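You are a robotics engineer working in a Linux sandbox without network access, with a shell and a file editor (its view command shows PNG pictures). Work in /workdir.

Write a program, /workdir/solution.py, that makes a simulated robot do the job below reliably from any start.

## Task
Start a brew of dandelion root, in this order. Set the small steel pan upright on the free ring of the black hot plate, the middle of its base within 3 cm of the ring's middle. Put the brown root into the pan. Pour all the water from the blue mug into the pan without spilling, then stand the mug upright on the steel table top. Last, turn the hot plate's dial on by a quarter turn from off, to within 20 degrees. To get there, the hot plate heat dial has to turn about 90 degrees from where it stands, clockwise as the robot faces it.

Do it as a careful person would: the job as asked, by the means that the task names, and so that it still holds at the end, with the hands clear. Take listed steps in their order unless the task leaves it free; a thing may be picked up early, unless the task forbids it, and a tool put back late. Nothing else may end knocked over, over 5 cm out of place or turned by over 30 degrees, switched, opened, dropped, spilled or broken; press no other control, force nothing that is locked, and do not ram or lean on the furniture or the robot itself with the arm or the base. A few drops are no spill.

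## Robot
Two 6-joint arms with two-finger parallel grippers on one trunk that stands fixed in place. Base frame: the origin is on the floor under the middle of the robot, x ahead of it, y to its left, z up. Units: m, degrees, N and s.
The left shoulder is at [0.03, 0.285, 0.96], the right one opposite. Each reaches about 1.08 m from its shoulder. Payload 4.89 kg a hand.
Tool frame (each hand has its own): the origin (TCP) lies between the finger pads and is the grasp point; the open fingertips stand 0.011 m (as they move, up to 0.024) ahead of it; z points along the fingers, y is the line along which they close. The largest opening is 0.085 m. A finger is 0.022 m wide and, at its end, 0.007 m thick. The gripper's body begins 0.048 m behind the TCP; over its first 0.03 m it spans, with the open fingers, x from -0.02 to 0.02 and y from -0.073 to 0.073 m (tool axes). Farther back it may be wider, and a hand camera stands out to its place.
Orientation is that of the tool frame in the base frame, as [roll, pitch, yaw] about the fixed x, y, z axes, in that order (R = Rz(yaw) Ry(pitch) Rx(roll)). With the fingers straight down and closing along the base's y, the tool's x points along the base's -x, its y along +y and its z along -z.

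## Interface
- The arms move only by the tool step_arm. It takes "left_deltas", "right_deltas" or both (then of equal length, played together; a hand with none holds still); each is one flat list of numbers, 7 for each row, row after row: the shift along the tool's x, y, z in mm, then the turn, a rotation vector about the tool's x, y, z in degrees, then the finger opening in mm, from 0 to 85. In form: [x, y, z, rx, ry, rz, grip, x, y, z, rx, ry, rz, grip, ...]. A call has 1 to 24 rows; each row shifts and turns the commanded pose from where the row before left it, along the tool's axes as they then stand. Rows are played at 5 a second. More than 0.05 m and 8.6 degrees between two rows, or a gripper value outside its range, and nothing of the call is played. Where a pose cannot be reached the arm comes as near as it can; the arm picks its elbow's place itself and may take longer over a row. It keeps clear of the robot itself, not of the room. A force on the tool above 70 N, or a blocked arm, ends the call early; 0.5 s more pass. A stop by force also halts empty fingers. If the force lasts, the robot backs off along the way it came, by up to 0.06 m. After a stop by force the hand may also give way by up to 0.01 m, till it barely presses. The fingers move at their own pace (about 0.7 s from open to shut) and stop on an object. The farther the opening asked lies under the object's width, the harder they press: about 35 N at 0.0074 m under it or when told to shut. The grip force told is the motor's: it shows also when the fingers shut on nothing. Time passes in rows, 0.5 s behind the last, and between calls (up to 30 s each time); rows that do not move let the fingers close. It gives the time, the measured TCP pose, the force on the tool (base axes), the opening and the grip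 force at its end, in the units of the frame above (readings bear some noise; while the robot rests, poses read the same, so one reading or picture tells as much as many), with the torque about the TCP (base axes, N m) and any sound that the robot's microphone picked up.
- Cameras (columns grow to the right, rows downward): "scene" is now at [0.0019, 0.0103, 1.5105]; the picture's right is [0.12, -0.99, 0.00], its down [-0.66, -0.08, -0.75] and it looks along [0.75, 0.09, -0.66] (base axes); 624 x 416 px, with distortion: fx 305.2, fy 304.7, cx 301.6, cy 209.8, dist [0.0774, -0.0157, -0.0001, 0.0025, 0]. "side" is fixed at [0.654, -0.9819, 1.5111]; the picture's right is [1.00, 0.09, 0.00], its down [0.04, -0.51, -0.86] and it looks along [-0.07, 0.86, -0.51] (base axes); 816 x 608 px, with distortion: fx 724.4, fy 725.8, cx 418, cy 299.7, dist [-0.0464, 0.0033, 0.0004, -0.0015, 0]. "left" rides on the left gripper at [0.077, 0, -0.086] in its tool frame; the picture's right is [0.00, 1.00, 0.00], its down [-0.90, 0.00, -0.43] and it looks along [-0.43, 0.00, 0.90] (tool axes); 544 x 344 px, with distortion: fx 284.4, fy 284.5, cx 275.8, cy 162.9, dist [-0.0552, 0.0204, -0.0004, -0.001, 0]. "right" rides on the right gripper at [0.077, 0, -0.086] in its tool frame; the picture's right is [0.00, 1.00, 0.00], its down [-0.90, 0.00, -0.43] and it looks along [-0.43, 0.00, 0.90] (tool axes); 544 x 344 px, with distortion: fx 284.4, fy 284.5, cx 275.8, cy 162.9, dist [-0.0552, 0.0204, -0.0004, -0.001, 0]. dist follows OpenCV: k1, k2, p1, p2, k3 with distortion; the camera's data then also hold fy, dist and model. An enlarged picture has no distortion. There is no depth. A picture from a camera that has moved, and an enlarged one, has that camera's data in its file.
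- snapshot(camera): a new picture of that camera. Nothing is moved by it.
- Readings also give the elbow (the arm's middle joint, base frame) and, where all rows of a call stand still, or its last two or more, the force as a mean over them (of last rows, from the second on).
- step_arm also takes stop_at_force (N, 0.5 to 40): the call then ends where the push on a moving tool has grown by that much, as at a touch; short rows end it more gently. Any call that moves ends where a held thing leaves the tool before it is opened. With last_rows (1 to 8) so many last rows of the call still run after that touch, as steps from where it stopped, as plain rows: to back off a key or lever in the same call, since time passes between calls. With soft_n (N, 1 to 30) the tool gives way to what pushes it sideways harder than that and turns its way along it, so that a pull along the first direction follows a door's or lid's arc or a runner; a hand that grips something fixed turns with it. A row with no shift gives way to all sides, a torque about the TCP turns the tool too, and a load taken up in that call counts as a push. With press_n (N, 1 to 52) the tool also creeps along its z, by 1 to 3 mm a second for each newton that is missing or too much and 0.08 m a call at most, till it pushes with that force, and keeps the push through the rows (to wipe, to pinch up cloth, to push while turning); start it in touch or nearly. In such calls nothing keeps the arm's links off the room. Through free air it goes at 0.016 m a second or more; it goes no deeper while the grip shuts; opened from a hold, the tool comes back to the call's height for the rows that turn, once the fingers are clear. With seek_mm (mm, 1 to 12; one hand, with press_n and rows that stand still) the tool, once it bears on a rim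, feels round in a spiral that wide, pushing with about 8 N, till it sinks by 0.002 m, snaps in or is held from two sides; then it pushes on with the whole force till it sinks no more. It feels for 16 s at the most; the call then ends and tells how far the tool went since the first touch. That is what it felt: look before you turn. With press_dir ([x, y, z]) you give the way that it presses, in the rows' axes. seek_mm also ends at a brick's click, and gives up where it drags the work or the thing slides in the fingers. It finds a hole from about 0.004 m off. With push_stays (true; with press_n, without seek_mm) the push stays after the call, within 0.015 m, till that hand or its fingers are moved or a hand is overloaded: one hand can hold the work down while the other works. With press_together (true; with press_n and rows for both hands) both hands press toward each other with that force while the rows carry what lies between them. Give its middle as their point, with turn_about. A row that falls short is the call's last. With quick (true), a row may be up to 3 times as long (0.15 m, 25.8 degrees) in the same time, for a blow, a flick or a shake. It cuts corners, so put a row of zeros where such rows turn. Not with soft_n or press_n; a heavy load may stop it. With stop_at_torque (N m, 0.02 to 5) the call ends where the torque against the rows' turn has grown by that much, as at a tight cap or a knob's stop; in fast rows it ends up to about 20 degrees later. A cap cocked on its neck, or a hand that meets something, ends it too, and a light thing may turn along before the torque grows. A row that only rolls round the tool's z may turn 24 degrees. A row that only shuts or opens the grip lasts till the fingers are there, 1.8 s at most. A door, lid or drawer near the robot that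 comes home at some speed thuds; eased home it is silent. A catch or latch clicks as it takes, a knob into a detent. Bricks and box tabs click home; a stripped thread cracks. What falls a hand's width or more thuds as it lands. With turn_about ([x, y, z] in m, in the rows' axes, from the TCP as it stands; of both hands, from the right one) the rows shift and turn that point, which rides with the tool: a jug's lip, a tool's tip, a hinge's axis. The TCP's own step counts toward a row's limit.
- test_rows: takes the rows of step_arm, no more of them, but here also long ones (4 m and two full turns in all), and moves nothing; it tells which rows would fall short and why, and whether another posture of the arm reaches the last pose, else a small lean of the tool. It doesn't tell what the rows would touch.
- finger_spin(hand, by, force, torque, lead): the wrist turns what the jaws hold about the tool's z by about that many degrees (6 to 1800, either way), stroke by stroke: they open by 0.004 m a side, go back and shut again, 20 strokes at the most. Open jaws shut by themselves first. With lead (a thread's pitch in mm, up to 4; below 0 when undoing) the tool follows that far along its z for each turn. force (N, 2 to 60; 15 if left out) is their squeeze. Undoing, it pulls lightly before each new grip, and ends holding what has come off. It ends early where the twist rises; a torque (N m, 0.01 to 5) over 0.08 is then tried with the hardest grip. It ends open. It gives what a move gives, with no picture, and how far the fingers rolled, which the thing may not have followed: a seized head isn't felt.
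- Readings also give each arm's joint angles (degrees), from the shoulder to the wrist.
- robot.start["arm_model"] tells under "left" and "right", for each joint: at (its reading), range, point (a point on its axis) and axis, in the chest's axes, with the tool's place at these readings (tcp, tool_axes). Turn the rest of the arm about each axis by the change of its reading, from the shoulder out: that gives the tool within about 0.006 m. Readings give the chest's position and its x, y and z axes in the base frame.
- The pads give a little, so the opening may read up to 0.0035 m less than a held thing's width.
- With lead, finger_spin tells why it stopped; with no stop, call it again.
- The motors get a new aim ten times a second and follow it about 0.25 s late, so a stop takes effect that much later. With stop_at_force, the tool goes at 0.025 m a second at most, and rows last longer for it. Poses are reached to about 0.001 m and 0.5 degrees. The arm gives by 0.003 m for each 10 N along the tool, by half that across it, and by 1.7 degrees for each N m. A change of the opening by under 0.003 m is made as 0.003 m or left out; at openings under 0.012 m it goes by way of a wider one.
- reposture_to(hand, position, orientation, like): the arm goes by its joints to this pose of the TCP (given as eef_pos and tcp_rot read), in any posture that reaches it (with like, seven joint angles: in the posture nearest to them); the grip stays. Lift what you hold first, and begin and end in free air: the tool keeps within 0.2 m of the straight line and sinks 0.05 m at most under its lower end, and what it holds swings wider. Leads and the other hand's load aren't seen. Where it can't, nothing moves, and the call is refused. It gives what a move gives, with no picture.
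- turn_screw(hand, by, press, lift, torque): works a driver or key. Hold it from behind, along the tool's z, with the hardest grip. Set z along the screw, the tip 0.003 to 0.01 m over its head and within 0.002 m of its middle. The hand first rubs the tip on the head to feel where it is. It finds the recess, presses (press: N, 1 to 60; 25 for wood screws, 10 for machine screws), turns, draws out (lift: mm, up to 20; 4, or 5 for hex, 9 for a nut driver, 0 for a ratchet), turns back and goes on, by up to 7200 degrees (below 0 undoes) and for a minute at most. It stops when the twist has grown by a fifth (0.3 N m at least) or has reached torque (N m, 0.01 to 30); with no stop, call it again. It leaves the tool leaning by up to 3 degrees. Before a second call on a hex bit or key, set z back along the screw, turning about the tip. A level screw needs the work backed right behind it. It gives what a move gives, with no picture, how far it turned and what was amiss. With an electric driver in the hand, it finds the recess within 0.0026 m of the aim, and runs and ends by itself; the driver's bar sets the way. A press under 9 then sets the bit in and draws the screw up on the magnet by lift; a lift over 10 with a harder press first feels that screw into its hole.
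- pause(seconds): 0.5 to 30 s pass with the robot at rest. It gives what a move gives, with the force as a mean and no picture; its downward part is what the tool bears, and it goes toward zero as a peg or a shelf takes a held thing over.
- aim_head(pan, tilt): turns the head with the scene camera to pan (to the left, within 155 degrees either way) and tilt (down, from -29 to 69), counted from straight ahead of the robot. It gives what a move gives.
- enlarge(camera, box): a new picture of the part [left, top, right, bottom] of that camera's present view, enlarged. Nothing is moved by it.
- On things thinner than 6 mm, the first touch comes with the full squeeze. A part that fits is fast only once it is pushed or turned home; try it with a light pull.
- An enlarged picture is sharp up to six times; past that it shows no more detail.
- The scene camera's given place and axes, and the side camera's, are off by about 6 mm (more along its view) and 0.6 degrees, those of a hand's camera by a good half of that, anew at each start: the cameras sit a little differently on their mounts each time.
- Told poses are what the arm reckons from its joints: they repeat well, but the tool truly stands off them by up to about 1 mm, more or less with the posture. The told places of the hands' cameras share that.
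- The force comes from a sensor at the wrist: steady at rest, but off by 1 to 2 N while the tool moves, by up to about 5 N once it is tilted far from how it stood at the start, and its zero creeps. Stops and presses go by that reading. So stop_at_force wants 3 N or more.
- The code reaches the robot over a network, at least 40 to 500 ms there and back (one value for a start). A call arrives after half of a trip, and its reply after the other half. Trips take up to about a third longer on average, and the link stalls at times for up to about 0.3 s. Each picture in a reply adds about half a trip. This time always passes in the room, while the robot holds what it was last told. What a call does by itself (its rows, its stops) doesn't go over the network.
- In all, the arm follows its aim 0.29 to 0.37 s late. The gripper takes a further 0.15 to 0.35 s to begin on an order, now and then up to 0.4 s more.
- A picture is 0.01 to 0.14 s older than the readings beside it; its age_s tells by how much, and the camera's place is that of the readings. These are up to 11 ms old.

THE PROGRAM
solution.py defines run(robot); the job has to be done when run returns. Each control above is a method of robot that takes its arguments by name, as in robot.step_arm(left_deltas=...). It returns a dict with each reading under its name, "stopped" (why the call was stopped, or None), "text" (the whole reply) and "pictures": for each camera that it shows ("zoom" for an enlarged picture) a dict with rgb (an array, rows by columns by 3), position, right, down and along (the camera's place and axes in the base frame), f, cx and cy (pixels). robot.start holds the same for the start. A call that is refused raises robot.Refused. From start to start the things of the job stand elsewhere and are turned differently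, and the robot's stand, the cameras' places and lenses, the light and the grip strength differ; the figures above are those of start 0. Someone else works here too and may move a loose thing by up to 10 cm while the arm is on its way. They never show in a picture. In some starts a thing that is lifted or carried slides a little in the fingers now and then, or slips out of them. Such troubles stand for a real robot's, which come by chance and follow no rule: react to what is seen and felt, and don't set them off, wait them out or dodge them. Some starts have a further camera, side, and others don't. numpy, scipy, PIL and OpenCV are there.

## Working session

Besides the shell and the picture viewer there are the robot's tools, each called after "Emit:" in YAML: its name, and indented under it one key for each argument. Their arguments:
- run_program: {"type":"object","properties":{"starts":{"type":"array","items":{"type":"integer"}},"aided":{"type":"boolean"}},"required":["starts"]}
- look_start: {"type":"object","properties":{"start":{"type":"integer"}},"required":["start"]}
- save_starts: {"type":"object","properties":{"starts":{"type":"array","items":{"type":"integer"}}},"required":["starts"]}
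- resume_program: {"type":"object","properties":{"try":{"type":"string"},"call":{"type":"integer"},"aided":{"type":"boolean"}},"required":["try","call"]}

Start 0 reads:
clock: 0.0
left_eef_pos: [0.4305, 0.1996, 1.2649]
left_tcp_rot: [180.0, 0.1, -180.0]
left_force: [0.0, 0.0, 0.0]
left_torque: [0.0, 0.0, 0.0]
left_grip_width: 0.0852
left_finger_force: 0.2
left_joint angles: [12.7, -8.3, 0.0, 79.5, 71.3, 90.0, 12.7]
left_elbow: [-0.0009, 0.4272, 1.3811]
right_eef_pos: [0.3547, -0.1575, 1.3056]
right_tcp_rot: [179.9, 0.0, 180.0]
right_force: [0.0, 0.0, 0.0]
right_torque: [0.0, 0.0, 0.0]
right_grip_width: 0.0852
right_finger_force: 0.1
right_joint angles: [21.8, -11.1, 0.0, 75.3, 64.2, 89.9, 21.8]
right_elbow: [-0.019, -0.444, 1.377]
chest position: [0.0001, -0.0001, 0.96]
chest axes: [[1.0, 0.0, 0.0], [0.0, 1.0, 0.0], [0.0, 0.0, 1.0]]
head pan, tilt: [6.7, 41.3]
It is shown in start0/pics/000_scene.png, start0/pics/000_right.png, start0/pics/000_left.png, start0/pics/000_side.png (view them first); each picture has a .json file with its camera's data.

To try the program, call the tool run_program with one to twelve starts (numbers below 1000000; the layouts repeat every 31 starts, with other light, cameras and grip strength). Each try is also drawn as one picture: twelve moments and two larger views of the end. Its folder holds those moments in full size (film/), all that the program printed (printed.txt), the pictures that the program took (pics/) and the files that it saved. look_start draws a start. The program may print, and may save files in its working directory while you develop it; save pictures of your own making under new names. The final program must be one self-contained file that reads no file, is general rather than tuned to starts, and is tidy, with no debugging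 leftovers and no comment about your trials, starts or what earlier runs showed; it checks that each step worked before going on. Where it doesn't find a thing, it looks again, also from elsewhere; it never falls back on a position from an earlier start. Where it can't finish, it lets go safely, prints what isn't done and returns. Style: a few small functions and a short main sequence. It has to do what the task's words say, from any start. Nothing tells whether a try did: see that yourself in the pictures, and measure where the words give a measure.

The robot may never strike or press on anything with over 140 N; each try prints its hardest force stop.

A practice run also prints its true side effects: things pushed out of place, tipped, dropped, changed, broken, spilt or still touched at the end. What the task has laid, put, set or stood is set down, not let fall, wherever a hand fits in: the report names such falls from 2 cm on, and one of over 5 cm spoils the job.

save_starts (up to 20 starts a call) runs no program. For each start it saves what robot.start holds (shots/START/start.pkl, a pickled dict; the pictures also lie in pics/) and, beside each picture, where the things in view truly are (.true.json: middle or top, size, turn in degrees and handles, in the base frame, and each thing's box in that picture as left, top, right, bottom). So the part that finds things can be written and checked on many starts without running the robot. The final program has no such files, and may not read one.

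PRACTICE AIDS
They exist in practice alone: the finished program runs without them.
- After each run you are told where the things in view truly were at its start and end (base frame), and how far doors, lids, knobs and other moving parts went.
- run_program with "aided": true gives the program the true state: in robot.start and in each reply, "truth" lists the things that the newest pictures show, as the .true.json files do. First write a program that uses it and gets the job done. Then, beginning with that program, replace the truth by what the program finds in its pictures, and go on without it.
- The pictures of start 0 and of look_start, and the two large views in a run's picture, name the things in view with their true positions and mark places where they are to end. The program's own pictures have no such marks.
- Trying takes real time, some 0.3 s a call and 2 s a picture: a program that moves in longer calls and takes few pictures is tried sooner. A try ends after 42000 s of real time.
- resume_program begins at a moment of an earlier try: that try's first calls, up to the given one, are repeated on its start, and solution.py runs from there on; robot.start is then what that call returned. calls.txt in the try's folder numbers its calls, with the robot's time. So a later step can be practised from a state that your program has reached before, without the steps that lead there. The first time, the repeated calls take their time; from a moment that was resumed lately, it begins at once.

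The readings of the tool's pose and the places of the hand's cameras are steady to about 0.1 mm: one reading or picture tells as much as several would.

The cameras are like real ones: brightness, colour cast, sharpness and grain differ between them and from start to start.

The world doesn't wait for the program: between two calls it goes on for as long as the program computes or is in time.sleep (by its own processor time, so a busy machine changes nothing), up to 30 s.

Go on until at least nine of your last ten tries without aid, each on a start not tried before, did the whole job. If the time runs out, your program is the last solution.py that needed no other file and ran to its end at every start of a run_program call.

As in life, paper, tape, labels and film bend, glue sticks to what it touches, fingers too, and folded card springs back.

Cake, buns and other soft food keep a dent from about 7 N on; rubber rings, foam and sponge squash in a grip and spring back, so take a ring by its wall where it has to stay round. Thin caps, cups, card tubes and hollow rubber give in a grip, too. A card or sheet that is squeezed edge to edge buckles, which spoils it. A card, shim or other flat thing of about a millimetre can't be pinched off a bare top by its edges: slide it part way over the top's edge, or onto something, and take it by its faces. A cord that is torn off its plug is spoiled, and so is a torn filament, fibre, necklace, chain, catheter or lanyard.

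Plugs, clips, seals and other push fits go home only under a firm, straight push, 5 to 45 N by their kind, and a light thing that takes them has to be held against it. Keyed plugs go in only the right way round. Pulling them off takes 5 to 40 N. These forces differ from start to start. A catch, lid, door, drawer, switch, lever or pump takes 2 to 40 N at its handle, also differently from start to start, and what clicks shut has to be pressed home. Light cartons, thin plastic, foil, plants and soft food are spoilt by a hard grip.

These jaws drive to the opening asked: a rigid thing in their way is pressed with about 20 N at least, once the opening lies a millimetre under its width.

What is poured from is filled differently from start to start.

```bash
cd /workdir; ls -laR . | head -50; cat start0/pics/*.json; nproc; free -g; python3 -c "import cv2,scipy,numpy;print(cv2.__version__,scipy.__version__,numpy.__version__)"; pip list 2>/dev/null
```

```text
.:
total 16
drwxr-xr-x  4 agent agent 4096 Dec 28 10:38 .
drwxr-xr-x 22 root  root  4096 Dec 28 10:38 ..
drwxr-xr-x  2 agent agent 4096 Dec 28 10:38 pics
drwxr-xr-x  3 agent agent 4096 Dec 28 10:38 start0

./pics:
total 8
drwxr-xr-x 2 agent agent 4096 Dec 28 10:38 .
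drwxr-xr-x 4 agent agent 4096 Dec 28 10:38 ..

./start0:
total 12
drwxr-xr-x 3 agent agent 4096 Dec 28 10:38 .
drwxr-xr-x 4 agent agent 4096 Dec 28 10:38 ..
drwxr-xr-x 2 agent agent 4096 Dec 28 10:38 pics

./start0/pics:
total 1704
drwxr-xr-x 2 agent agent   4096 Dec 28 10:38 .
drwxr-xr-x 3 agent agent   4096 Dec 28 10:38 ..
-rw-r--r-- 1 agent agent    270 Jan  1  1970 000_left.json
-rw-r--r-- 1 agent agent 285031 Jan  1  1970 000_left.png
-rw-r--r-- 1 agent agent    274 Jan  1  1970 000_right.json
-rw-r--r-- 1 agent agent 274033 Jan  1  1970 000_right.png
-rw-r--r-- 1 agent agent    273 Jan  1  1970 000_scene.json
-rw-r--r-- 1 agent agent 417925 Jan  1  1970 000_scene.png
-rw-r--r-- 1 agent agent    274 Jan  1  1970 000_side.json
-rw-r--r-- 1 agent agent 735205 Jan  1  1970 000_side.png
{"position": [0.3541, 0.1991, 1.3492], "right": [-0.001, 1.0, 0.0007], "down": [0.9019, 0.0006, 0.432], "along": [0.432, 0.001, -0.9019], "f": 284.4, "cx": 275.8, "cy": 162.9, "fy": 284.5, "dist": [-0.0552, 0.0204, -0.0004, -0.001, 0], "model": "radial", "age_s": 0.084}{"position": [0.2775, -0.1568, 1.3935], "right": [0.0002, 1.0, 0.0028], "down": [0.9026, -0.0014, 0.4304], "along": [0.4304, 0.0025, -0.9026], "f": 284.4, "cx": 275.8, "cy": 162.9, "fy": 284.5, "dist": [-0.0552, 0.0204, -0.0004, -0.001, 0], "model": "radial", "age_s": 0.08}{"position": [0.0019, 0.0103, 1.5105], "right": [0.116, -0.9933, 0.0], "down": [-0.6558, -0.0766, -0.751], "along": [0.746, 0.0871, -0.6603], "f": 305.2, "cx": 301.6, "cy": 209.8, "fy": 304.7, "dist": [0.0774, -0.0157, -0.0001, 0.0025, 0], "model": "radial", "age_s": 0.09}{"position": [0.654, -0.9819, 1.5111], "right": [0.9963, 0.0854, 0.0], "down": [0.0437, -0.5102, -0.859], "along": [-0.0734, 0.8558, -0.512], "f": 724.4, "cx": 418.0, "cy": 299.7, "fy":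 725.8, "dist": [-0.0464, 0.0033, 0.0004, -0.0015, 0], "model": "radial", "age_s": 0.079}2
               total        used        free      shared  buff/cache   available
Mem:               3           0           3           0           0           3
Swap:              0           0           0
4.12.0 1.16.1 2.3.5
```

View /workdir/start0/pics/000_scene.png

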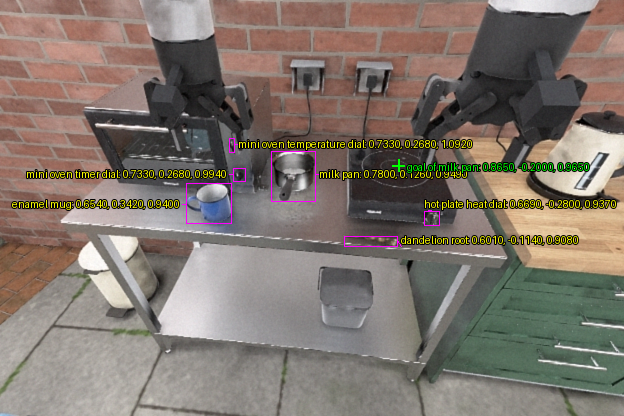

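View /workdir/start0/pics/000_side.png

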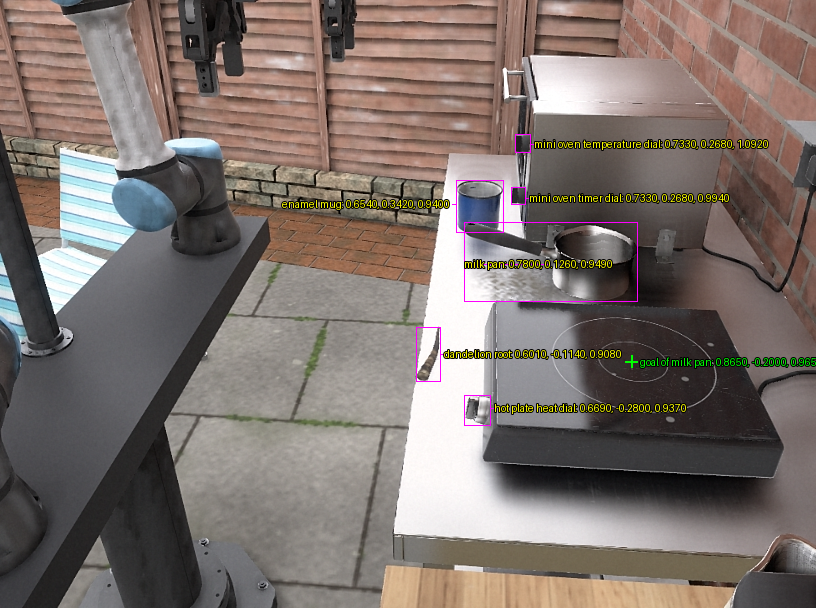

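View /workdir/start0/pics/000_left.png

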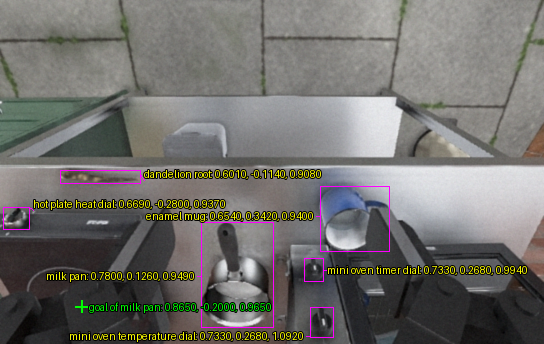

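View /workdir/start0/pics/000_right.png

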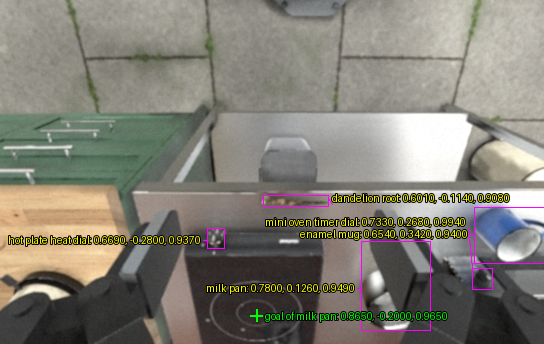

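Emit:
save_starts:
  starts: [0,1,2,3,4,5,6,7,8,9,10,11,12,13,14,15,16,17,18,19]

```text
shots/0: start.pkl, pics/000_scene.true.json, pics/000_right.true.json, pics/000_left.true.json, pics/000_side.true.json
shots/1: start.pkl, pics/000_scene.true.json, pics/000_right.true.json, pics/000_left.true.json, pics/000_side.true.json
shots/2: start.pkl, pics/000_scene.true.json, pics/000_right.true.json, pics/000_left.true.json, pics/000_side.true.json
shots/3: start.pkl, pics/000_scene.true.json, pics/000_right.true.json, pics/000_left.true.json, pics/000_side.true.json
shots/4: start.pkl, pics/000_scene.true.json, pics/000_right.true.json, pics/000_left.true.json, pics/000_side.true.json
shots/5: start.pkl, pics/000_scene.true.json, pics/000_right.true.json, pics/000_left.true.json, pics/000_side.true.json
shots/6: start.pkl, pics/000_scene.true.json, pics/000_right.true.json, pics/000_left.true.json, pics/000_side.true.json
shots/7: start.pkl, pics/000_scene.true.json, pics/000_right.true.json, pics/000_left.true.json, pics/000_side.true.json
shots/8: start.pkl, pics/000_scene.true.json, pics/000_right.true.json, pics/000_left.true.json, pics/000_side.true.json
shots/9: start.pkl, pics/000_scene.true.json, pics/000_right.true.json, pics/000_left.true.json, pics/000_side.true.json
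shots/10: start.pkl, pics/000_scene.true.json, pics/000_right.true.json, pics/000_left.true.json, pics/000_side.true.json
shots/11: start.pkl, pics/000_scene.true.json, pics/000_right.true.json, pics/000_left.true.json, pics/000_side.true.json
shots/12: start.pkl, pics/000_scene.true.json, pics/000_right.true.json, pics/000_left.true.json, pics/000_side.true.json
shots/13: start.pkl, pics/000_scene.true.json, pics/000_right.true.json, pics/000_left.true.json, pics/000_side.true.json
shots/14: start.pkl, pics/000_scene.true.json, pics/000_right.true.json, pics/000_left.true.json, pics/000_side.true.json
shots/15: start.pkl, pics/000_scene.true.json, pics/000_right.true.json, pics/000_left.true.json, pics/000_side.true.json
shots/16: start.pkl, pics/000_scene.true.json, pics/000_right.true.json, pics/000_left.true.json, pics/000_side.true.json
shots/17: start.pkl, pics/000_scene.true.json, pics/000_right.true.json, pics/000_left.true.json, pics/000_side.true.json
shots/18: start.pkl, pics/000_scene.true.json, pics/000_right.true.json, pics/000_left.true.json, pics/000_side.true.json
shots/19: start.pkl, pics/000_scene.true.json, pics/000_right.true.json, pics/000_left.true.json, pics/000_side.true.json
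```

```bash
cd /workdir; ls -R shots/0; cat shots/0/pics/000_scene.true.json; echo; python3 -c "
import pickle
d=pickle.load(open('shots/0/start.pkl','rb'))
for k,v in d.items():
    if k=='pictures':
        for c,p in v.items(): print(c,{a:(b if a!='rgb' else b.shape) for a,b in p.items()})
    else: print(k,':',v)
"
```

```text
shots/0:
pics
start.pkl

shots/0/pics:
000_left.json
000_left.png
000_left.true.json
000_right.json
000_right.png
000_right.true.json
000_scene.json
000_scene.png
000_scene.true.json
000_side.json
000_side.png
000_side.true.json
{"time_s": 0.0, "things": [{"name": "milk pan", "centre": [0.78, 0.126, 0.949], "size": [0.288, 0.145, 0.098], "yaw": 180.0, "tilt": 0, "foot_top_z": [0.9, 0.998], "handles": [[0.695, 0.123, 0.976]], "box": [271, 151, 315, 201]}, {"name": "hot plate", "top": [0.865, -0.2, 0.965], "size": [0.15, 0.15], "yaw": -90.0}, {"name": "dandelion root", "centre": [0.601, -0.114, 0.908], "size": [0.135, 0.016, 0.016], "yaw": -99.0, "tilt": 0, "foot_top_z": [0.899, 0.916], "box": [344, 236, 397, 246]}, {"name": "enamel mug", "centre": [0.654, 0.342, 0.94], "size": [0.118, 0.086, 0.08], "yaw": 111.0, "tilt": 0, "foot_top_z": [0.9, 0.98], "handles": [[0.634, 0.395, 0.951]], "box": [186, 183, 231, 223]}, {"name": "hot plate heat dial", "centre": [0.669, -0.28, 0.937], "handles": [[0.67, -0.28, 0.937]], "moves": "turns", "axis": [-0.98, 0.0, 0.22], "pivot": [0.679, -0.28, 0.934], "now": 210.0, "shut_open": [210.0, 0.0], "box": [424, 211, 439, 225]}, {"name": "mini oven temperature dial", "centre": [0.733, 0.268, 1.092], "handles": [[0.734, 0.268, 1.092]], "moves": "turns", "axis": [1.0, 0.0, 0.0], "pivot": [0.743, 0.268, 1.092], "now": -0.0, "shut_open": [0.0, 270.0], "box": [229, 138, 234, 152]}, {"name": "mini oven timer dial", "centre":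 [0.733, 0.268, 0.994], "handles": [[0.734, 0.268, 0.994]], "moves": "turns", "axis": [1.0, 0.0, 0.0], "pivot": [0.743, 0.268, 0.994], "now": -0.0, "shut_open": [0.0, 270.0], "box": [233, 168, 245, 181]}]}
stopped : None
text : clock: 0.0
left_eef_pos: [0.4305, 0.1996, 1.2649]
left_tcp_rot: [180.0, 0.1, -180.0]
left_force: [0.0, 0.0, 0.0]
left_torque: [0.0, 0.0, 0.0]
left_grip_width: 0.0852
left_finger_force: 0.2
left_joint angles: [12.7, -8.3, 0.0, 79.5, 71.3, 90.0, 12.7]
left_elbow: [-0.0009, 0.4272, 1.3811]
right_eef_pos: [0.3547, -0.1575, 1.3056]
right_tcp_rot: [179.9, 0.0, 180.0]
right_force: [0.0, 0.0, 0.0]
right_torque: [0.0, 0.0, 0.0]
right_grip_width: 0.0852
right_finger_force: 0.1
right_joint angles: [21.8, -11.1, 0.0, 75.3, 64.2, 89.9, 21.8]
right_elbow: [-0.019, -0.444, 1.377]
chest position: [0.0001, -0.0001, 0.96]
chest axes: [[1.0, 0.0, 0.0], [0.0, 1.0, 0.0], [0.0, 0.0, 1.0]]
head pan, tilt: [6.7, 41.3]
clock : 0.0
left_eef_pos : [0.4305, 0.1996, 1.2649]
left_tcp_rot : [180.0, 0.1, -180.0]
left_force : [0.0, 0.0, 0.0]
left_torque : [0.0, 0.0, 0.0]
left_grip_width : 0.0852
left_finger_force : 0.2
left_joint angles : [12.7, -8.3, 0.0, 79.5, 71.3, 90.0, 12.7]
left_elbow : [-0.0009, 0.4272, 1.3811]
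right_eef_pos : [0.3547, -0.1575, 1.3056]
right_tcp_rot : [179.9, 0.0, 180.0]
right_force : [0.0, 0.0, 0.0]
right_torque : [0.0, 0.0, 0.0]
right_grip_width : 0.0852
right_finger_force : 0.1
right_joint angles : [21.8, -11.1, 0.0, 75.3, 64.2, 89.9, 21.8]
right_elbow : [-0.019, -0.444, 1.377]
chest position : [0.0001, -0.0001, 0.96]
chest axes : [[1.0, 0.0, 0.0], [0.0, 1.0, 0.0], [0.0, 0.0, 1.0]]
head pan, tilt : [6.7, 41.3]
scene {'position': array([0.0019, 0.0103, 1.5105]), 'right': array([ 0.116 , -0.9933,  0.    ]), 'down': array([-0.6558, -0.0766, -0.751 ]), 'along': array([ 0.746 ,  0.0871, -0.6603]), 'f': 305.2, 'cx': 301.6, 'cy': 209.8, 'fy': 304.7, 'dist': array([ 0.0774, -0.0157, -0.0001,  0.0025,  0.    ]), 'model': 'radial', 'age_s': 0.09, 'rgb': (416, 624, 3)}
right {'position': array([ 0.2775, -0.1568,  1.3935]), 'right': array([2.0e-04, 1.0e+00, 2.8e-03]), 'down': array([ 0.9026, -0.0014,  0.4304]), 'along': array([ 0.4304,  0.0025, -0.9026]), 'f': 284.4, 'cx': 275.8, 'cy': 162.9, 'fy': 284.5, 'dist': array([-0.0552,  0.0204, -0.0004, -0.001 ,  0.    ]), 'model': 'radial', 'age_s': 0.08, 'rgb': (344, 544, 3)}
left {'position': array([0.3541, 0.1991, 1.3492]), 'right': array([-1.e-03,  1.e+00,  7.e-04]), 'down': array([9.019e-01, 6.000e-04, 4.320e-01]), 'along': array([ 0.432 ,  0.001 , -0.9019]), 'f': 284.4, 'cx': 275.8, 'cy': 162.9, 'fy': 284.5, 'dist': array([-0.0552,  0.0204, -0.0004, -0.001 ,  0.    ]), 'model': 'radial', 'age_s': 0.084, 'rgb': (344, 544, 3)}
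side {'position': array([ 0.654 , -0.9819,  1.5111]), 'right': array([0.9963, 0.0854, 0.    ]), 'down': array([ 0.0437, -0.5102, -0.859 ]), 'along': array([-0.0734,  0.8558, -0.512 ]), 'f': 724.4, 'cx': 418.0, 'cy': 299.7, 'fy': 725.8, 'dist': array([-0.0464,  0.0033,  0.0004, -0.0015,  0.    ]), 'model': 'radial', 'age_s': 0.079, 'rgb': (608, 816, 3)}
arm_model : {'left': {'at': [12.67, -8.31, 0.0, 79.54, 71.29, 90.01, 12.7], 'range': [[-170.0, 170.0], [-95.0, 112.0], [0.0, 0.0], [2.0, 164.0], [-66.0, 273.0], [-170.0, 170.0], [-175.0, 175.0]], 'point': [[0.06, 0.42, 0.0], [0.0297, 0.2854, 0.0], [0.0297, 0.2854, 0.0], [-0.0014, 0.4266, 0.4205], [0.3607, 0.3452, 0.5466], [0.3328, 0.2213, 0.5466], [0.4305, 0.1994, 0.4467]], 'axis': [[0.0, 0.0, -1.0], [0.2194, 0.9756, 0.0], [0.0, 0.0, 0.0], [0.2194, 0.9756, 0.0], [-0.2194, -0.9756, 0.0], [0.9756, -0.2194, 0.0009], [-0.001, 0.0, 1.0]], 'slides': [False, False, False, False, False, False, False], 'tcp': [0.4306, 0.1994, 0.3047], 'tool_axes': [[-1.0, -0.0006, -0.001], [-0.0006, 1.0, 0.0], [0.001, 0.0, -1.0]]}, 'right': {'at': [21.77, -11.11, 0.0, 75.29, 64.2, 89.87, 21.78], 'range': [[-170.0, 170.0], [-95.0, 112.0], [0.0, 0.0], [2.0, 164.0], [-66.0, 273.0], [-170.0, 170.0], [-175.0, 175.0]], 'point': [[0.06, -0.42, 0.0], [0.0088, -0.2918, 0.0], [0.0088, -0.2918, 0.0], [-0.0186, -0.4439, 0.417], [0.3091, -0.313, 0.5878], [0.262, -0.195, 0.5878], [0.3548, -0.1577, 0.4878]], 'axis': [[0.0, 0.0, 1.0], [-0.3709, 0.9287, 0.0], [0.0, 0.0, 0.0], [-0.3709, 0.9287, 0.0], [0.3709, -0.9287, 0.0], [-0.9287, -0.3709, -0.0003], [-0.0005, 0.0022, -1.0]], 'slides': [False, False, False, False, False, False, False], 'tcp': [0.3547, -0.1574, 0.3458], 'tool_axes': [[-1.0, 0.0002, 0.0005], [0.0002, 1.0, 0.0022], [-0.0005, 0.0022, -1.0]]}}
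```

Emit:
save_starts:
  starts: [20,21,22,23,24,25,26,27,28,29,30,31,32,33,34,35,36,37,38,39]

```text
shots/20: start.pkl, pics/000_scene.true.json, pics/000_right.true.json, pics/000_left.true.json, pics/000_side.true.json
shots/21: start.pkl, pics/000_scene.true.json, pics/000_right.true.json, pics/000_left.true.json, pics/000_side.true.json
shots/22: start.pkl, pics/000_scene.true.json, pics/000_right.true.json, pics/000_left.true.json, pics/000_side.true.json
shots/23: start.pkl, pics/000_scene.true.json, pics/000_right.true.json, pics/000_left.true.json, pics/000_side.true.json
shots/24: start.pkl, pics/000_scene.true.json, pics/000_right.true.json, pics/000_left.true.json, pics/000_side.true.json
shots/25: start.pkl, pics/000_scene.true.json, pics/000_right.true.json, pics/000_left.true.json, pics/000_side.true.json
shots/26: start.pkl, pics/000_scene.true.json, pics/000_right.true.json, pics/000_left.true.json, pics/000_side.true.json
shots/27: start.pkl, pics/000_scene.true.json, pics/000_right.true.json, pics/000_left.true.json, pics/000_side.true.json
shots/28: start.pkl, pics/000_scene.true.json, pics/000_right.true.json, pics/000_left.true.json, pics/000_side.true.json
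shots/29: start.pkl, pics/000_scene.true.json, pics/000_right.true.json, pics/000_left.true.json, pics/000_side.true.json
shots/30: start.pkl, pics/000_scene.true.json, pics/000_right.true.json, pics/000_left.true.json, pics/000_side.true.json
shots/31: start.pkl, pics/000_scene.true.json, pics/000_right.true.json, pics/000_left.true.json, pics/000_side.true.json
shots/32: start.pkl, pics/000_scene.true.json, pics/000_right.true.json, pics/000_left.true.json, pics/000_side.true.json
shots/33: start.pkl, pics/000_scene.true.json, pics/000_right.true.json, pics/000_left.true.json, pics/000_side.true.json
shots/34: start.pkl, pics/000_scene.true.json, pics/000_right.true.json, pics/000_left.true.json, pics/000_side.true.json
shots/35: start.pkl, pics/000_scene.true.json, pics/000_right.true.json, pics/000_left.true.json, pics/000_side.true.json
shots/36: start.pkl, pics/000_scene.true.json, pics/000_right.true.json, pics/000_left.true.json, pics/000_side.true.json
shots/37: start.pkl, pics/000_scene.true.json, pics/000_right.true.json, pics/000_left.true.json, pics/000_side.true.json
shots/38: start.pkl, pics/000_scene.true.json, pics/000_right.true.json, pics/000_left.true.json, pics/000_side.true.json
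shots/39: start.pkl, pics/000_scene.true.json, pics/000_right.true.json, pics/000_left.true.json, pics/000_side.true.json
```

```bash
cd /workdir; mkdir -p dev; cat > dev/table.py <<'E'
import json,glob,pickle,os
for s in range(0,200):
    if not os.path.exists(f'shots/{s}'): continue
    th={}
    for f in glob.glob(f'shots/{s}/pics/*.true.json'):
        for t in json.load(open(f))['things']: th[t['name']]=t
    d=pickle.load(open(f'shots/{s}/start.pkl','rb'))
    print('==',s,list(d['pictures']),d['head pan, tilt'],d['left_eef_pos'],d['right_eef_pos'],d['chest position'],d['pictures']['scene']['position'], d['pictures']['scene']['f'],d['pictures']['left']['f'])
    for n,t in th.items():
        if 'oven temp' in n: continue
        print('   ',n,{k:v for k,v in t.items() if k not in('name','box','moves','tilt','shut_open')})
E
python3 dev/table.py | cut -c1-220 | head -130
```

```text
== 0 ['scene', 'right', 'left', 'side'] [6.7, 41.3] [0.4305, 0.1996, 1.2649] [0.3547, -0.1575, 1.3056] [0.0001, -0.0001, 0.96] [0.0019 0.0103 1.5105] 305.2 284.4
    milk pan {'centre': [0.78, 0.126, 0.949], 'size': [0.288, 0.145, 0.098], 'yaw': 180.0, 'foot_top_z': [0.9, 0.998], 'handles': [[0.695, 0.123, 0.976]]}
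    hot plate {'top': [0.865, -0.2, 0.965], 'size': [0.15, 0.15], 'yaw': -90.0}
    dandelion root {'centre': [0.601, -0.114, 0.908], 'size': [0.135, 0.016, 0.016], 'yaw': -99.0, 'foot_top_z': [0.899, 0.916]}
    enamel mug {'centre': [0.654, 0.342, 0.94], 'size': [0.118, 0.086, 0.08], 'yaw': 111.0, 'foot_top_z': [0.9, 0.98], 'handles': [[0.634, 0.395, 0.951]]}
    hot plate heat dial {'centre': [0.669, -0.28, 0.937], 'handles': [[0.67, -0.28, 0.937]], 'axis': [-0.98, 0.0, 0.22], 'pivot': [0.679, -0.28, 0.934], 'now': 210.0}
    mini oven timer dial {'centre': [0.733, 0.268, 0.994], 'handles': [[0.734, 0.268, 0.994]], 'axis': [1.0, 0.0, 0.0], 'pivot': [0.743, 0.268, 0.994], 'now': -0.0}
== 1 ['scene', 'right', 'left', 'side'] [6.9, 28.9] [0.3559, 0.1539, 1.3073] [0.3615, -0.1403, 1.3067] [-0.0002, -0.0, 0.96] [0.0092 0.0116 1.5305] 299.4 284.4
    milk pan {'centre': [0.882, 0.038, 0.949], 'size': [0.288, 0.145, 0.098], 'yaw': 180.0, 'foot_top_z': [0.9, 0.998], 'handles': [[0.797, 0.035, 0.976]]}
    hot plate {'top': [0.865, -0.2, 0.965], 'size': [0.15, 0.15], 'yaw': -90.0}
    dandelion root {'centre': [0.63, -0.03, 0.908], 'size': [0.135, 0.016, 0.016], 'yaw': 90.0, 'foot_top_z': [0.899, 0.916]}
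    enamel mug {'centre': [0.65, 0.165, 0.94], 'size': [0.118, 0.086, 0.08], 'yaw': 90.0, 'foot_top_z': [0.9, 0.98], 'handles': [[0.65, 0.222, 0.951]]}
    cooking table top {'top': [0.874, 0.15, 0.9], 'size': [1.19, 0.576], 'yaw': -90.0}
    hot plate heat dial {'centre': [0.669, -0.28, 0.937], 'handles': [[0.67, -0.28, 0.937]], 'axis': [-0.98, 0.0, 0.22], 'pivot': [0.679, -0.28, 0.934], 'now': 210.0}
== 2 ['scene', 'right', 'left', 'side'] [5.5, 28.0] [0.4464, 0.1606, 1.2484] [0.429, -0.2013, 1.2613] [0.0001, 0.0002, 0.9601] [0.0099 0.0092 1.532 ] 259.0 284.4
    milk pan {'centre': [0.874, 0.142, 0.949], 'size': [0.288, 0.145, 0.098], 'yaw': 180.0, 'foot_top_z': [0.9, 0.998], 'handles': [[0.789, 0.139, 0.976]]}
    hot plate {'top': [0.815, -0.2, 0.965], 'size': [0.15, 0.15], 'yaw': -90.0}
    dandelion root {'centre': [0.584, 0.038, 0.908], 'size': [0.135, 0.016, 0.016], 'yaw': -106.0, 'foot_top_z': [0.899, 0.916]}
    enamel mug {'centre': [0.623, 0.361, 0.94], 'size': [0.118, 0.086, 0.08], 'yaw': -74.0, 'foot_top_z': [0.9, 0.98], 'handles': [[0.639, 0.306, 0.951]]}
    cooking table top {'top': [0.824, 0.15, 0.9], 'size': [1.19, 0.576], 'yaw': -90.0}
    hot plate heat dial {'centre': [0.619, -0.28, 0.937], 'handles': [[0.62, -0.28, 0.937]], 'axis': [-0.98, 0.0, 0.22], 'pivot': [0.629, -0.28, 0.934], 'now': 210.0}
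    mini oven timer dial {'centre': [0.683, 0.268, 0.994], 'handles': [[0.684, 0.268, 0.994]], 'axis': [1.0, 0.0, 0.0], 'pivot': [0.693, 0.268, 0.994], 'now': -0.0}
== 3 ['scene', 'right', 'left', 'side'] [10.4, 31.3] [0.3544, 0.1577, 1.287] [0.3622, -0.1384, 1.294] [0.0001, -0.0, 0.9599] [0.0074 0.0171 1.5266] 297.6 284.4
    milk pan {'centre': [0.844, 0.097, 0.949], 'size': [0.288, 0.145, 0.098], 'yaw': 180.0, 'foot_top_z': [0.9, 0.998], 'handles': [[0.759, 0.094, 0.976]]}
    hot plate {'top': [0.815, -0.15, 0.965], 'size': [0.15, 0.15], 'yaw': -90.0}
    dandelion root {'centre': [0.569, 0.071, 0.908], 'size': [0.135, 0.016, 0.016], 'yaw': -122.0, 'foot_top_z': [0.899, 0.916]}
    enamel mug {'centre': [0.598, 0.336, 0.94], 'size': [0.118, 0.086, 0.08], 'yaw': 87.0, 'foot_top_z': [0.9, 0.98], 'handles': [[0.601, 0.393, 0.951]]}
    cooking table top {'top': [0.824, 0.2, 0.9], 'size': [1.19, 0.576], 'yaw': -90.0}
    hot plate heat dial {'centre': [0.619, -0.23, 0.937], 'handles': [[0.62, -0.23, 0.937]], 'axis': [-0.98, 0.0, 0.22], 'pivot': [0.629, -0.23, 0.934], 'now': 210.0}
== 4 ['scene', 'right', 'left', 'side'] [12.1, 39.0] [0.4324, 0.1965, 1.2356] [0.3659, -0.1313, 1.2779] [0.0, 0.0001, 0.9599] [0.0022 0.0189 1.5141] 309.5 284.4
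    milk pan {'centre': [0.784, 0.103, 0.949], 'size': [0.288, 0.145, 0.098], 'yaw': 180.0, 'foot_top_z': [0.9, 0.998], 'handles': [[0.699, 0.1, 0.976]]}
    hot plate {'top': [0.815, -0.15, 0.965], 'size': [0.15, 0.15], 'yaw': -90.0}
    dandelion root {'centre': [0.553, 0.088, 0.908], 'size': [0.135, 0.016, 0.016], 'yaw': 76.0, 'foot_top_z': [0.899, 0.916]}
    enamel mug {'centre': [0.595, 0.277, 0.94], 'size': [0.118, 0.086, 0.08], 'yaw': -177.0, 'foot_top_z': [0.9, 0.98], 'handles': [[0.538, 0.274, 0.951]]}
    cooking table top {'top': [0.824, 0.2, 0.9], 'size': [1.19, 0.576], 'yaw': -90.0}
    hot plate heat dial {'centre': [0.619, -0.23, 0.937], 'handles': [[0.62, -0.23, 0.937]], 'axis': [-0.98, 0.0, 0.22], 'pivot': [0.629, -0.23, 0.934], 'now': 210.0}
    mini oven timer dial {'centre': [0.683, 0.318, 0.994], 'handles': [[0.684, 0.318, 0.994]], 'axis': [1.0, 0.0, 0.0], 'pivot': [0.693, 0.318, 0.994], 'now': -0.0}
== 5 ['scene', 'right', 'left', 'side'] [7.4, 27.3] [0.3814, 0.589, 1.2744] [0.412, -0.2347, 1.2604] [0.0001, -0.0, 0.9599] [0.0099 0.0126 1.5332] 265.3 284.4
    milk pan {'centre': [0.89, 0.038, 0.949], 'size': [0.288, 0.145, 0.098], 'yaw': 180.0, 'foot_top_z': [0.9, 0.998], 'handles': [[0.805, 0.035, 0.976]]}
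    hot plate {'top': [0.865, -0.25, 0.965], 'size': [0.15, 0.15], 'yaw': -90.0}
    dandelion root {'centre': [0.637, -0.164, 0.908], 'size': [0.135, 0.016, 0.016], 'yaw': -105.0, 'foot_top_z': [0.899, 0.916]}
    enamel mug {'centre': [0.65, 0.115, 0.94], 'size': [0.118, 0.086, 0.08], 'yaw': 90.0, 'foot_top_z': [0.9, 0.98], 'handles': [[0.65, 0.172, 0.951]]}
    cooking table top {'top': [0.874, 0.1, 0.9], 'size': [1.19, 0.576], 'yaw': -90.0}
    hot plate heat dial {'centre': [0.669, -0.33, 0.937], 'handles': [[0.67, -0.33, 0.937]], 'axis': [-0.98, 0.0, 0.22], 'pivot': [0.679, -0.33, 0.934], 'now': 210.0}
== 6 ['scene', 'right', 'left', 'side'] [8.1, 34.0] [0.369, 0.1202, 1.2581] [0.3639, -0.1349, 1.3019] [-0.0, -0.0, 0.9598] [0.0065 0.0132 1.5222] 275.9 284.4
    milk pan {'centre': [0.678, 0.127, 0.949], 'size': [0.288, 0.145, 0.098], 'yaw': 180.0, 'foot_top_z': [0.9, 0.998], 'handles': [[0.593, 0.124, 0.976]]}
    hot plate {'top': [0.815, -0.2, 0.965], 'size': [0.15, 0.15], 'yaw': -90.0}
    dandelion root {'centre': [0.56, -0.077, 0.908], 'size': [0.135, 0.016, 0.016], 'yaw': -82.0, 'foot_top_z': [0.899, 0.916]}
    enamel mug {'centre': [0.626, 0.327, 0.94], 'size': [0.118, 0.086, 0.08], 'yaw': 105.0, 'foot_top_z': [0.9, 0.98], 'handles': [[0.612, 0.382, 0.951]]}
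    cooking table top {'top': [0.824, 0.15, 0.9], 'size': [1.19, 0.576], 'yaw': -90.0}
    hot plate heat dial {'centre': [0.619, -0.28, 0.937], 'handles': [[0.62, -0.28, 0.937]], 'axis': [-0.98, 0.0, 0.22], 'pivot': [0.629, -0.28, 0.934], 'now': 210.0}
    mini oven timer dial {'centre': [0.683, 0.268, 0.994], 'handles': [[0.684, 0.268, 0.994]], 'axis': [1.0, 0.0, 0.0], 'pivot': [0.693, 0.268, 0.994], 'now': -0.0}
== 7 ['scene', 'right', 'left', 'side'] [6.0, 42.4] [0.4639, 0.0983, 1.1901] [0.5155, -0.2206, 1.2177] [0.0, -0.0003, 0.96] [1.1000e-03 9.2000e-03 1.5088e+00] 279.8 284.4
    milk pan {'centre': [0.834, -0.02, 0.949], 'size': [0.288, 0.145, 0.098], 'yaw': 180.0, 'foot_top_z': [0.9, 0.998], 'handles': [[0.749, -0.023, 0.976]]}
    hot plate {'centre': [0.795, -0.25, 0.932], 'size': [0.29, 0.34, 0.065], 'yaw': -90.0, 'foot_top_z': [0.9, 0.965]}
    dandelion root {'centre': [0.609, -0.027, 0.908], 'size': [0.135, 0.016, 0.016], 'yaw': -162.0, 'foot_top_z': [0.899, 0.916]}
    enamel mug {'centre': [0.619, 0.261, 0.94], 'size': [0.118, 0.086, 0.08], 'yaw': 65.0, 'foot_top_z': [0.9, 0.98], 'handles': [[0.644, 0.312, 0.951]]}
    cooking table top {'top': [0.824, 0.1, 0.9], 'size': [1.19, 0.576], 'yaw': -90.0}
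    hot plate heat dial {'centre': [0.619, -0.33, 0.937], 'handles': [[0.62, -0.33, 0.937]], 'axis': [-0.98, 0.0, 0.22], 'pivot': [0.629, -0.33, 0.934], 'now': 210.0}
    mini oven timer dial {'centre': [0.683, 0.219, 0.994], 'handles': [[0.684, 0.219, 0.994]], 'axis': [1.0, 0.0, 0.0], 'pivot': [0.693, 0.219, 0.994], 'now': -0.0}
    mini oven door {'centre': [0.697, 0.439, 1.043], 'handles': [[0.653, 0.442, 1.138]], 'axis': [0.0, -1.0, 0.0], 'pivot': [0.697, 0.4, 0.922], 'now': -0.0}
== 8 ['scene', 'right', 'left', 'side'] [12.5, 42.0] [0.3592, 0.1436, 1.3098] [0.3681, -0.1219, 1.3118] [-0.0002, -0.0001, 0.96] [-1.0000e-04  1.9000e-02  1.5095e+00] 249.9 284.4
    milk pan {'centre': [0.831, 0.14, 0.949], 'size': [0.288, 0.145, 0.098], 'yaw': 180.0, 'foot_top_z': [0.9, 0.998], 'handles': [[0.746, 0.137, 0.976]]}
    hot plate {'top': [0.815, -0.15, 0.965], 'size': [0.15, 0.15], 'yaw': -90.0}
    dandelion root {'centre': [0.566, -0.052, 0.908], 'size': [0.135, 0.016, 0.016], 'yaw': -95.0, 'foot_top_z': [0.899, 0.916]}
    enamel mug {'centre': [0.58, 0.37, 0.94], 'size': [0.118, 0.086, 0.08], 'yaw': -170.0, 'foot_top_z': [0.9, 0.98], 'handles': [[0.524, 0.36, 0.951]]}
    cooking table top {'top': [0.824, 0.2, 0.9], 'size': [1.19, 0.576], 'yaw': -90.0}
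    hot plate heat dial {'centre': [0.619, -0.23, 0.937], 'handles': [[0.62, -0.23, 0.937]], 'axis': [-0.98, 0.0, 0.22], 'pivot': [0.629, -0.23, 0.934], 'now': 210.0}
== 9 ['scene', 'right', 'left', 'side'] [11.7, 46.6] [0.3566, 0.1525, 1.2997] [0.4746, -0.2985, 1.2514] [-0.0002, 0.0001, 0.9599] [-0.0037  0.017   1.5026] 257.8 284.4
    milk pan {'centre': [0.9, 0.061, 0.949], 'size': [0.288, 0.145, 0.098], 'yaw': 180.0, 'foot_top_z': [0.9, 0.998], 'handles': [[0.815, 0.058, 0.976]]}
    hot plate {'top': [0.865, -0.2, 0.965], 'size': [0.15, 0.15], 'yaw': -90.0}
    dandelion root {'centre': [0.594, -0.137, 0.908], 'size': [0.135, 0.016, 0.016], 'yaw': -90.0, 'foot_top_z': [0.899, 0.916]}
    enamel mug {'centre': [0.65, 0.165, 0.94], 'size': [0.118, 0.086, 0.08], 'yaw': 90.0, 'foot_top_z': [0.9, 0.98], 'handles': [[0.65, 0.222, 0.951]]}
    cooking table top {'top': [0.874, 0.15, 0.9], 'size': [1.19, 0.576], 'yaw': -90.0}
    hot plate heat dial {'centre': [0.669, -0.28, 0.937], 'handles': [[0.67, -0.28, 0.937]], 'axis': [-0.98, 0.0, 0.22], 'pivot': [0.679, -0.28, 0.934], 'now': 210.0}
== 10 ['scene', 'right', 'left', 'side'] [5.5, 28.3] [0.3635, 0.1356, 1.271] [0.4122, -0.2348, 1.2689] [-0.0002, -0.0001, 0.96] [0.0098 0.0093 1.5316] 289.8 284.4
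    milk pan {'centre': [0.887, 0.096, 0.949], 'size': [0.288, 0.145, 0.098], 'yaw': 180.0, 'foot_top_z': [0.9, 0.998], 'handles': [[0.802, 0.093, 0.976]]}
    hot plate {'top': [0.865, -0.25, 0.965], 'size': [0.15, 0.15], 'yaw': -90.0}
    dandelion root {'centre': [0.654, -0.039, 0.908], 'size': [0.135, 0.016, 0.016], 'yaw': -135.0, 'foot_top_z': [0.899, 0.916]}
    enamel mug {'centre': [0.657, 0.141, 0.94], 'size': [0.118, 0.086, 0.08], 'yaw': -71.0, 'foot_top_z': [0.9, 0.98], 'handles': [[0.676, 0.087, 0.951]]}
    cooking table top {'top': [0.874, 0.1, 0.9], 'size': [1.19, 0.576], 'yaw': -90.0}
    hot plate heat dial {'centre': [0.669, -0.33, 0.937], 'handles': [[0.67, -0.33, 0.937]], 'axis': [-0.98, 0.0, 0.22], 'pivot': [0.679, -0.33, 0.934], 'now': 210.0}
== 11 ['scene', 'right', 'left', 'side'] [9.4, 38.4] [0.4245, 0.2118, 1.2501] [0.3506, -0.1679, 1.318] [-0.0002, 0.0001, 0.9599] [0.0034 0.0149 1.515 ] 284.2 284.4
    milk pan {'centre': [0.808, 0.102, 0.949], 'size': [0.288, 0.145, 0.098], 'yaw': 180.0, 'foot_top_z': [0.9, 0.998], 'handles': [[0.723, 0.099, 0.976]]}
    hot plate {'top': [0.815, -0.2, 0.965], 'size': [0.15, 0.15], 'yaw': -90.0}
    dandelion root {'centre': [0.571, -0.038, 0.908], 'size': [0.135, 0.016, 0.016], 'yaw': 91.0, 'foot_top_z': [0.899, 0.916]}
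    enamel mug {'centre': [0.577, 0.181, 0.94], 'size': [0.118, 0.086, 0.08], 'yaw': 179.0, 'foot_top_z': [0.9, 0.98], 'handles': [[0.52, 0.182, 0.951]]}
    cooking table top {'top': [0.824, 0.15, 0.9], 'size': [1.19, 0.576], 'yaw': -90.0}
    hot plate heat dial {'centre': [0.619, -0.28, 0.937], 'handles': [[0.62, -0.28, 0.937]], 'axis': [-0.98, 0.0, 0.22], 'pivot': [0.629, -0.28, 0.934], 'now': 210.0}
    mini oven timer dial {'centre': [0.683, 0.268, 0.994], 'handles': [[0.684, 0.268, 0.994]], 'axis': [1.0, 0.0, 0.0], 'pivot': [0.693, 0.268, 0.994], 'now': -0.0}
    mini oven door {'centre': [0.697, 0.489, 1.043], 'handles': [[0.653, 0.492, 1.138]], 'axis': [0.0, -1.0, 0.0], 'pivot': [0.697, 0.45, 0.922], 'now': -0.0}
== 12 ['scene', 'right', 'left', 'side'] [10.3, 32.1] [0.3627, 0.1364, 1.2794] [0.4494, -0.1493, 1.2219] [0.0001, 0.0001, 0.9599] [0.007  0.0169 1.5252] 289.1 284.4
    milk pan {'centre': [0.806, 0.16, 0.949], 'size': [0.288, 0.145, 0.098], 'yaw': 180.0, 'foot_top_z': [0.9, 0.998], 'handles': [[0.721, 0.157, 0.976]]}
    hot plate {'centre': [0.795, -0.15, 0.932], 'size': [0.29, 0.34, 0.065], 'yaw': -90.0, 'foot_top_z': [0.9, 0.965]}
    dandelion root {'centre': [0.586, -0.144, 0.908], 'size': [0.135, 0.016, 0.016], 'yaw': 85.0, 'foot_top_z': [0.899, 0.916]}
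    enamel mug {'centre': [0.583, 0.103, 0.94], 'size': [0.118, 0.086, 0.08], 'yaw': 0.0, 'foot_top_z': [0.9, 0.98], 'handles': [[0.64, 0.103, 0.951]]}
    cooking table top {'top': [0.824, 0.2, 0.9], 'size': [1.19, 0.576], 'yaw': -90.0}
    hot plate heat dial {'centre': [0.619, -0.23, 0.937], 'handles': [[0.62, -0.23, 0.937]], 'axis': [-0.98, 0.0, 0.22], 'pivot': [0.629, -0.23, 0.934], 'now': 210.0}
== 13 ['scene', 'right', 'left', 'side'] [3.1, 45.7] [0.447, 0.1585, 1.2211] [0.4073, -0.2418, 1.2673] [0.0, 0.0001, 0.9599] [-1.3000e-03  4.6000e-03  1.5039e+00] 246.3 284.4
    milk pan {'centre': [0.702, 0.083, 0.949], 'size': [0.288, 0.145, 0.098], 'yaw': 180.0, 'foot_top_z': [0.9, 0.998], 'handles': [[0.617, 0.08, 0.976]]}
    hot plate {'top': [0.815, -0.25, 0.965], 'size': [0.15, 0.15], 'yaw': -90.0}
    dandelion root {'centre': [0.57, -0.2, 0.908], 'size': [0.135, 0.016, 0.016], 'yaw': 80.0, 'foot_top_z': [0.899, 0.916]}
    pan {'top': [0.777, 0.08, 0.905], 'size': [0.093, 0.093], 'yaw': 180.0}
    enamel mug {'centre': [0.596, 0.261, 0.94], 'size': [0.118, 0.086, 0.08], 'yaw': 119.0, 'foot_top_z': [0.9, 0.98], 'handles': [[0.568, 0.311, 0.951]]}
    cooking table top {'top': [0.824, 0.1, 0.9], 'size': [1.19, 0.576], 'yaw': -90.0}
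    hot plate heat dial {'centre': [0.619, -0.33, 0.937], 'handles': [[0.62, -0.33, 0.937]], 'axis': [-0.98, 0.0, 0.22], 'pivot': [0.629, -0.33, 0.934], 'now': 210.0}
    mini oven timer dial {'centre': [0.683, 0.219, 0.994], 'handles': [[0.684, 0.219, 0.994]], 'axis': [1.0, 0.0, 0.0], 'pivot': [0.693, 0.219, 0.994], 'now': -0.0}
    mini oven door {'centre': [0.697, 0.439, 1.043], 'handles': [[0.653, 0.442, 1.138]], 'axis': [0.0, -1.0, 0.0], 'pivot': [0.697, 0.4, 0.922], 'now': -0.0}
== 14 ['scene', 'right', 'left', 'side'] [-33.1, 30.8] [0.3854, -0.0463, 1.1895] [0.5018, -0.5888, 1.2391] [-0.0, 0.0002, 0.9602] [-0.0063 -0.0519  1.5274] 263.4 284.4
    milk pan {'centre': [0.716, -0.569, 0.949], 'size': [0.288, 0.145, 0.098], 'yaw': 135.0, 'foot_top_z': [0.9, 0.998], 'handles': [[0.653, -0.511, 0.976]]}
    hot plate {'centre': [0.456, -0.739, 0.932], 'size': [0.29, 0.34, 0.065], 'yaw': -135.0, 'foot_top_z': [0.9, 0.965]}
    dandelion root {'centre': [0.439, -0.434, 0.908], 'size': [0.135, 0.016, 0.016], 'yaw': 10.0, 'foot_top_z': [0.899, 0.916]}
    pan {'top': [0.766, -0.624, 0.905], 'size': [0.093, 0.093], 'yaw': 135.0}
    enamel mug {'centre': [0.679, -0.197, 0.94], 'size': [0.118, 0.086, 0.08], 'yaw': -124.0, 'foot_top_z': [0.9, 0.98], 'handles': [[0.647, -0.244, 0.951]]}
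    cooking table top {'top': [0.724, -0.512, 0.9], 'size': [1.19, 0.576], 'yaw': -135.0}
    hot plate heat dial {'centre': [0.275, -0.67, 0.937], 'handles': [[0.276, -0.671, 0.937]], 'axis': [-0.69, 0.69, 0.22], 'pivot': [0.283, -0.678, 0.934], 'now': 210.0}
    mini oven timer dial {'centre': [0.708, -0.328, 0.994], 'handles': [[0.709, -0.329, 0.994]], 'axis': [0.71, -0.71, 0.0], 'pivot': [0.715, -0.335, 0.994], 'now': -0.0}
    hot plate plug {'centre': [0.756, -0.925, 1.12], 'size': [0.036, 0.04, 0.043], 'yaw': -135.0, 'foot_top_z': [1.1, 1.14]}
== 15 ['scene', 'right', 'left', 'side'] [9.6, 39.9] [0.484, 0.2832, 1.2488] [0.4592, -0.1187, 1.1893] [0.0002, 0.0001, 0.9601] [0.0024 0.015  1.5127] 293.2 284.4
    milk pan {'centre': [0.819, 0.11, 0.949], 'size': [0.288, 0.145, 0.098], 'yaw': 180.0, 'foot_top_z': [0.9, 0.998], 'handles': [[0.734, 0.107, 0.976]]}
    hot plate {'centre': [0.795, -0.15, 0.932], 'size': [0.29, 0.34, 0.065], 'yaw': -90.0, 'foot_top_z': [0.9, 0.965]}
    dandelion root {'centre': [0.576, 0.185, 0.908], 'size': [0.135, 0.016, 0.016], 'yaw': 131.0, 'foot_top_z': [0.899, 0.916]}
    enamel mug {'centre': [0.598, 0.328, 0.94], 'size': [0.118, 0.086, 0.08], 'yaw': 42.0, 'foot_top_z': [0.9, 0.98], 'handles': [[0.64, 0.366, 0.951]]}
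    cooking table top {'top': [0.824, 0.2, 0.9], 'size': [1.19, 0.576], 'yaw': -90.0}
    hot plate heat dial {'centre': [0.619, -0.23, 0.937], 'handles': [[0.62, -0.23, 0.937]], 'axis': [-0.98, 0.0, 0.22], 'pivot': [0.629, -0.23, 0.934], 'now': 210.0}
    mini oven timer dial {'centre': [0.683, 0.318, 0.994], 'handles': [[0.684, 0.318, 0.994]], 'axis': [1.0, 0.0, 0.0], 'pivot': [0.693, 0.318, 0.994], 'now': -0.0}
    mini oven door {'centre': [0.697, 0.539, 1.043], 'handles': [[0.653, 0.542, 1.138]], 'axis': [0.0, -1.0, 0.0], 'pivot': [0.697, 0.5, 0.922], 'now': -0.0}
== 16 ['scene', 'right', 'left', 'side'] [9.3, 45.0] [0.3566, 0.1518, 1.3033] [0.4239, -0.2127, 1.2681] [0.0001, -0.0002, 0.96] [-0.0017  0.0139  1.5049] 230.5 284.4
    milk pan {'centre': [0.863, 0.029, 0.949], 'size': [0.288, 0.145, 0.098], 'yaw': 180.0, 'foot_top_z': [0.9, 0.998], 'handles': [[0.778, 0.026, 0.976]]}
    hot plate {'top': [0.865, -0.2, 0.965], 'size': [0.15, 0.15], 'yaw': -90.0}Traceback (most recent call last):
  File "/workdir/dev/table.py", line 11, in <module>
    print('   ',n,{k:v for k,v in t.items() if k not in('name','box','moves','tilt','shut_open')})
    ~~~~~^^^^^^^^^^^^^^^^^^^^^^^^^^^^^^^^^^^^^^^^^^^^^^^^^^^^^^^^^^^^^^^^^^^^^^^^^^^^^^^^^^^^^^^^^
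BrokenPipeError: [Errno 32] Broken pipe
```

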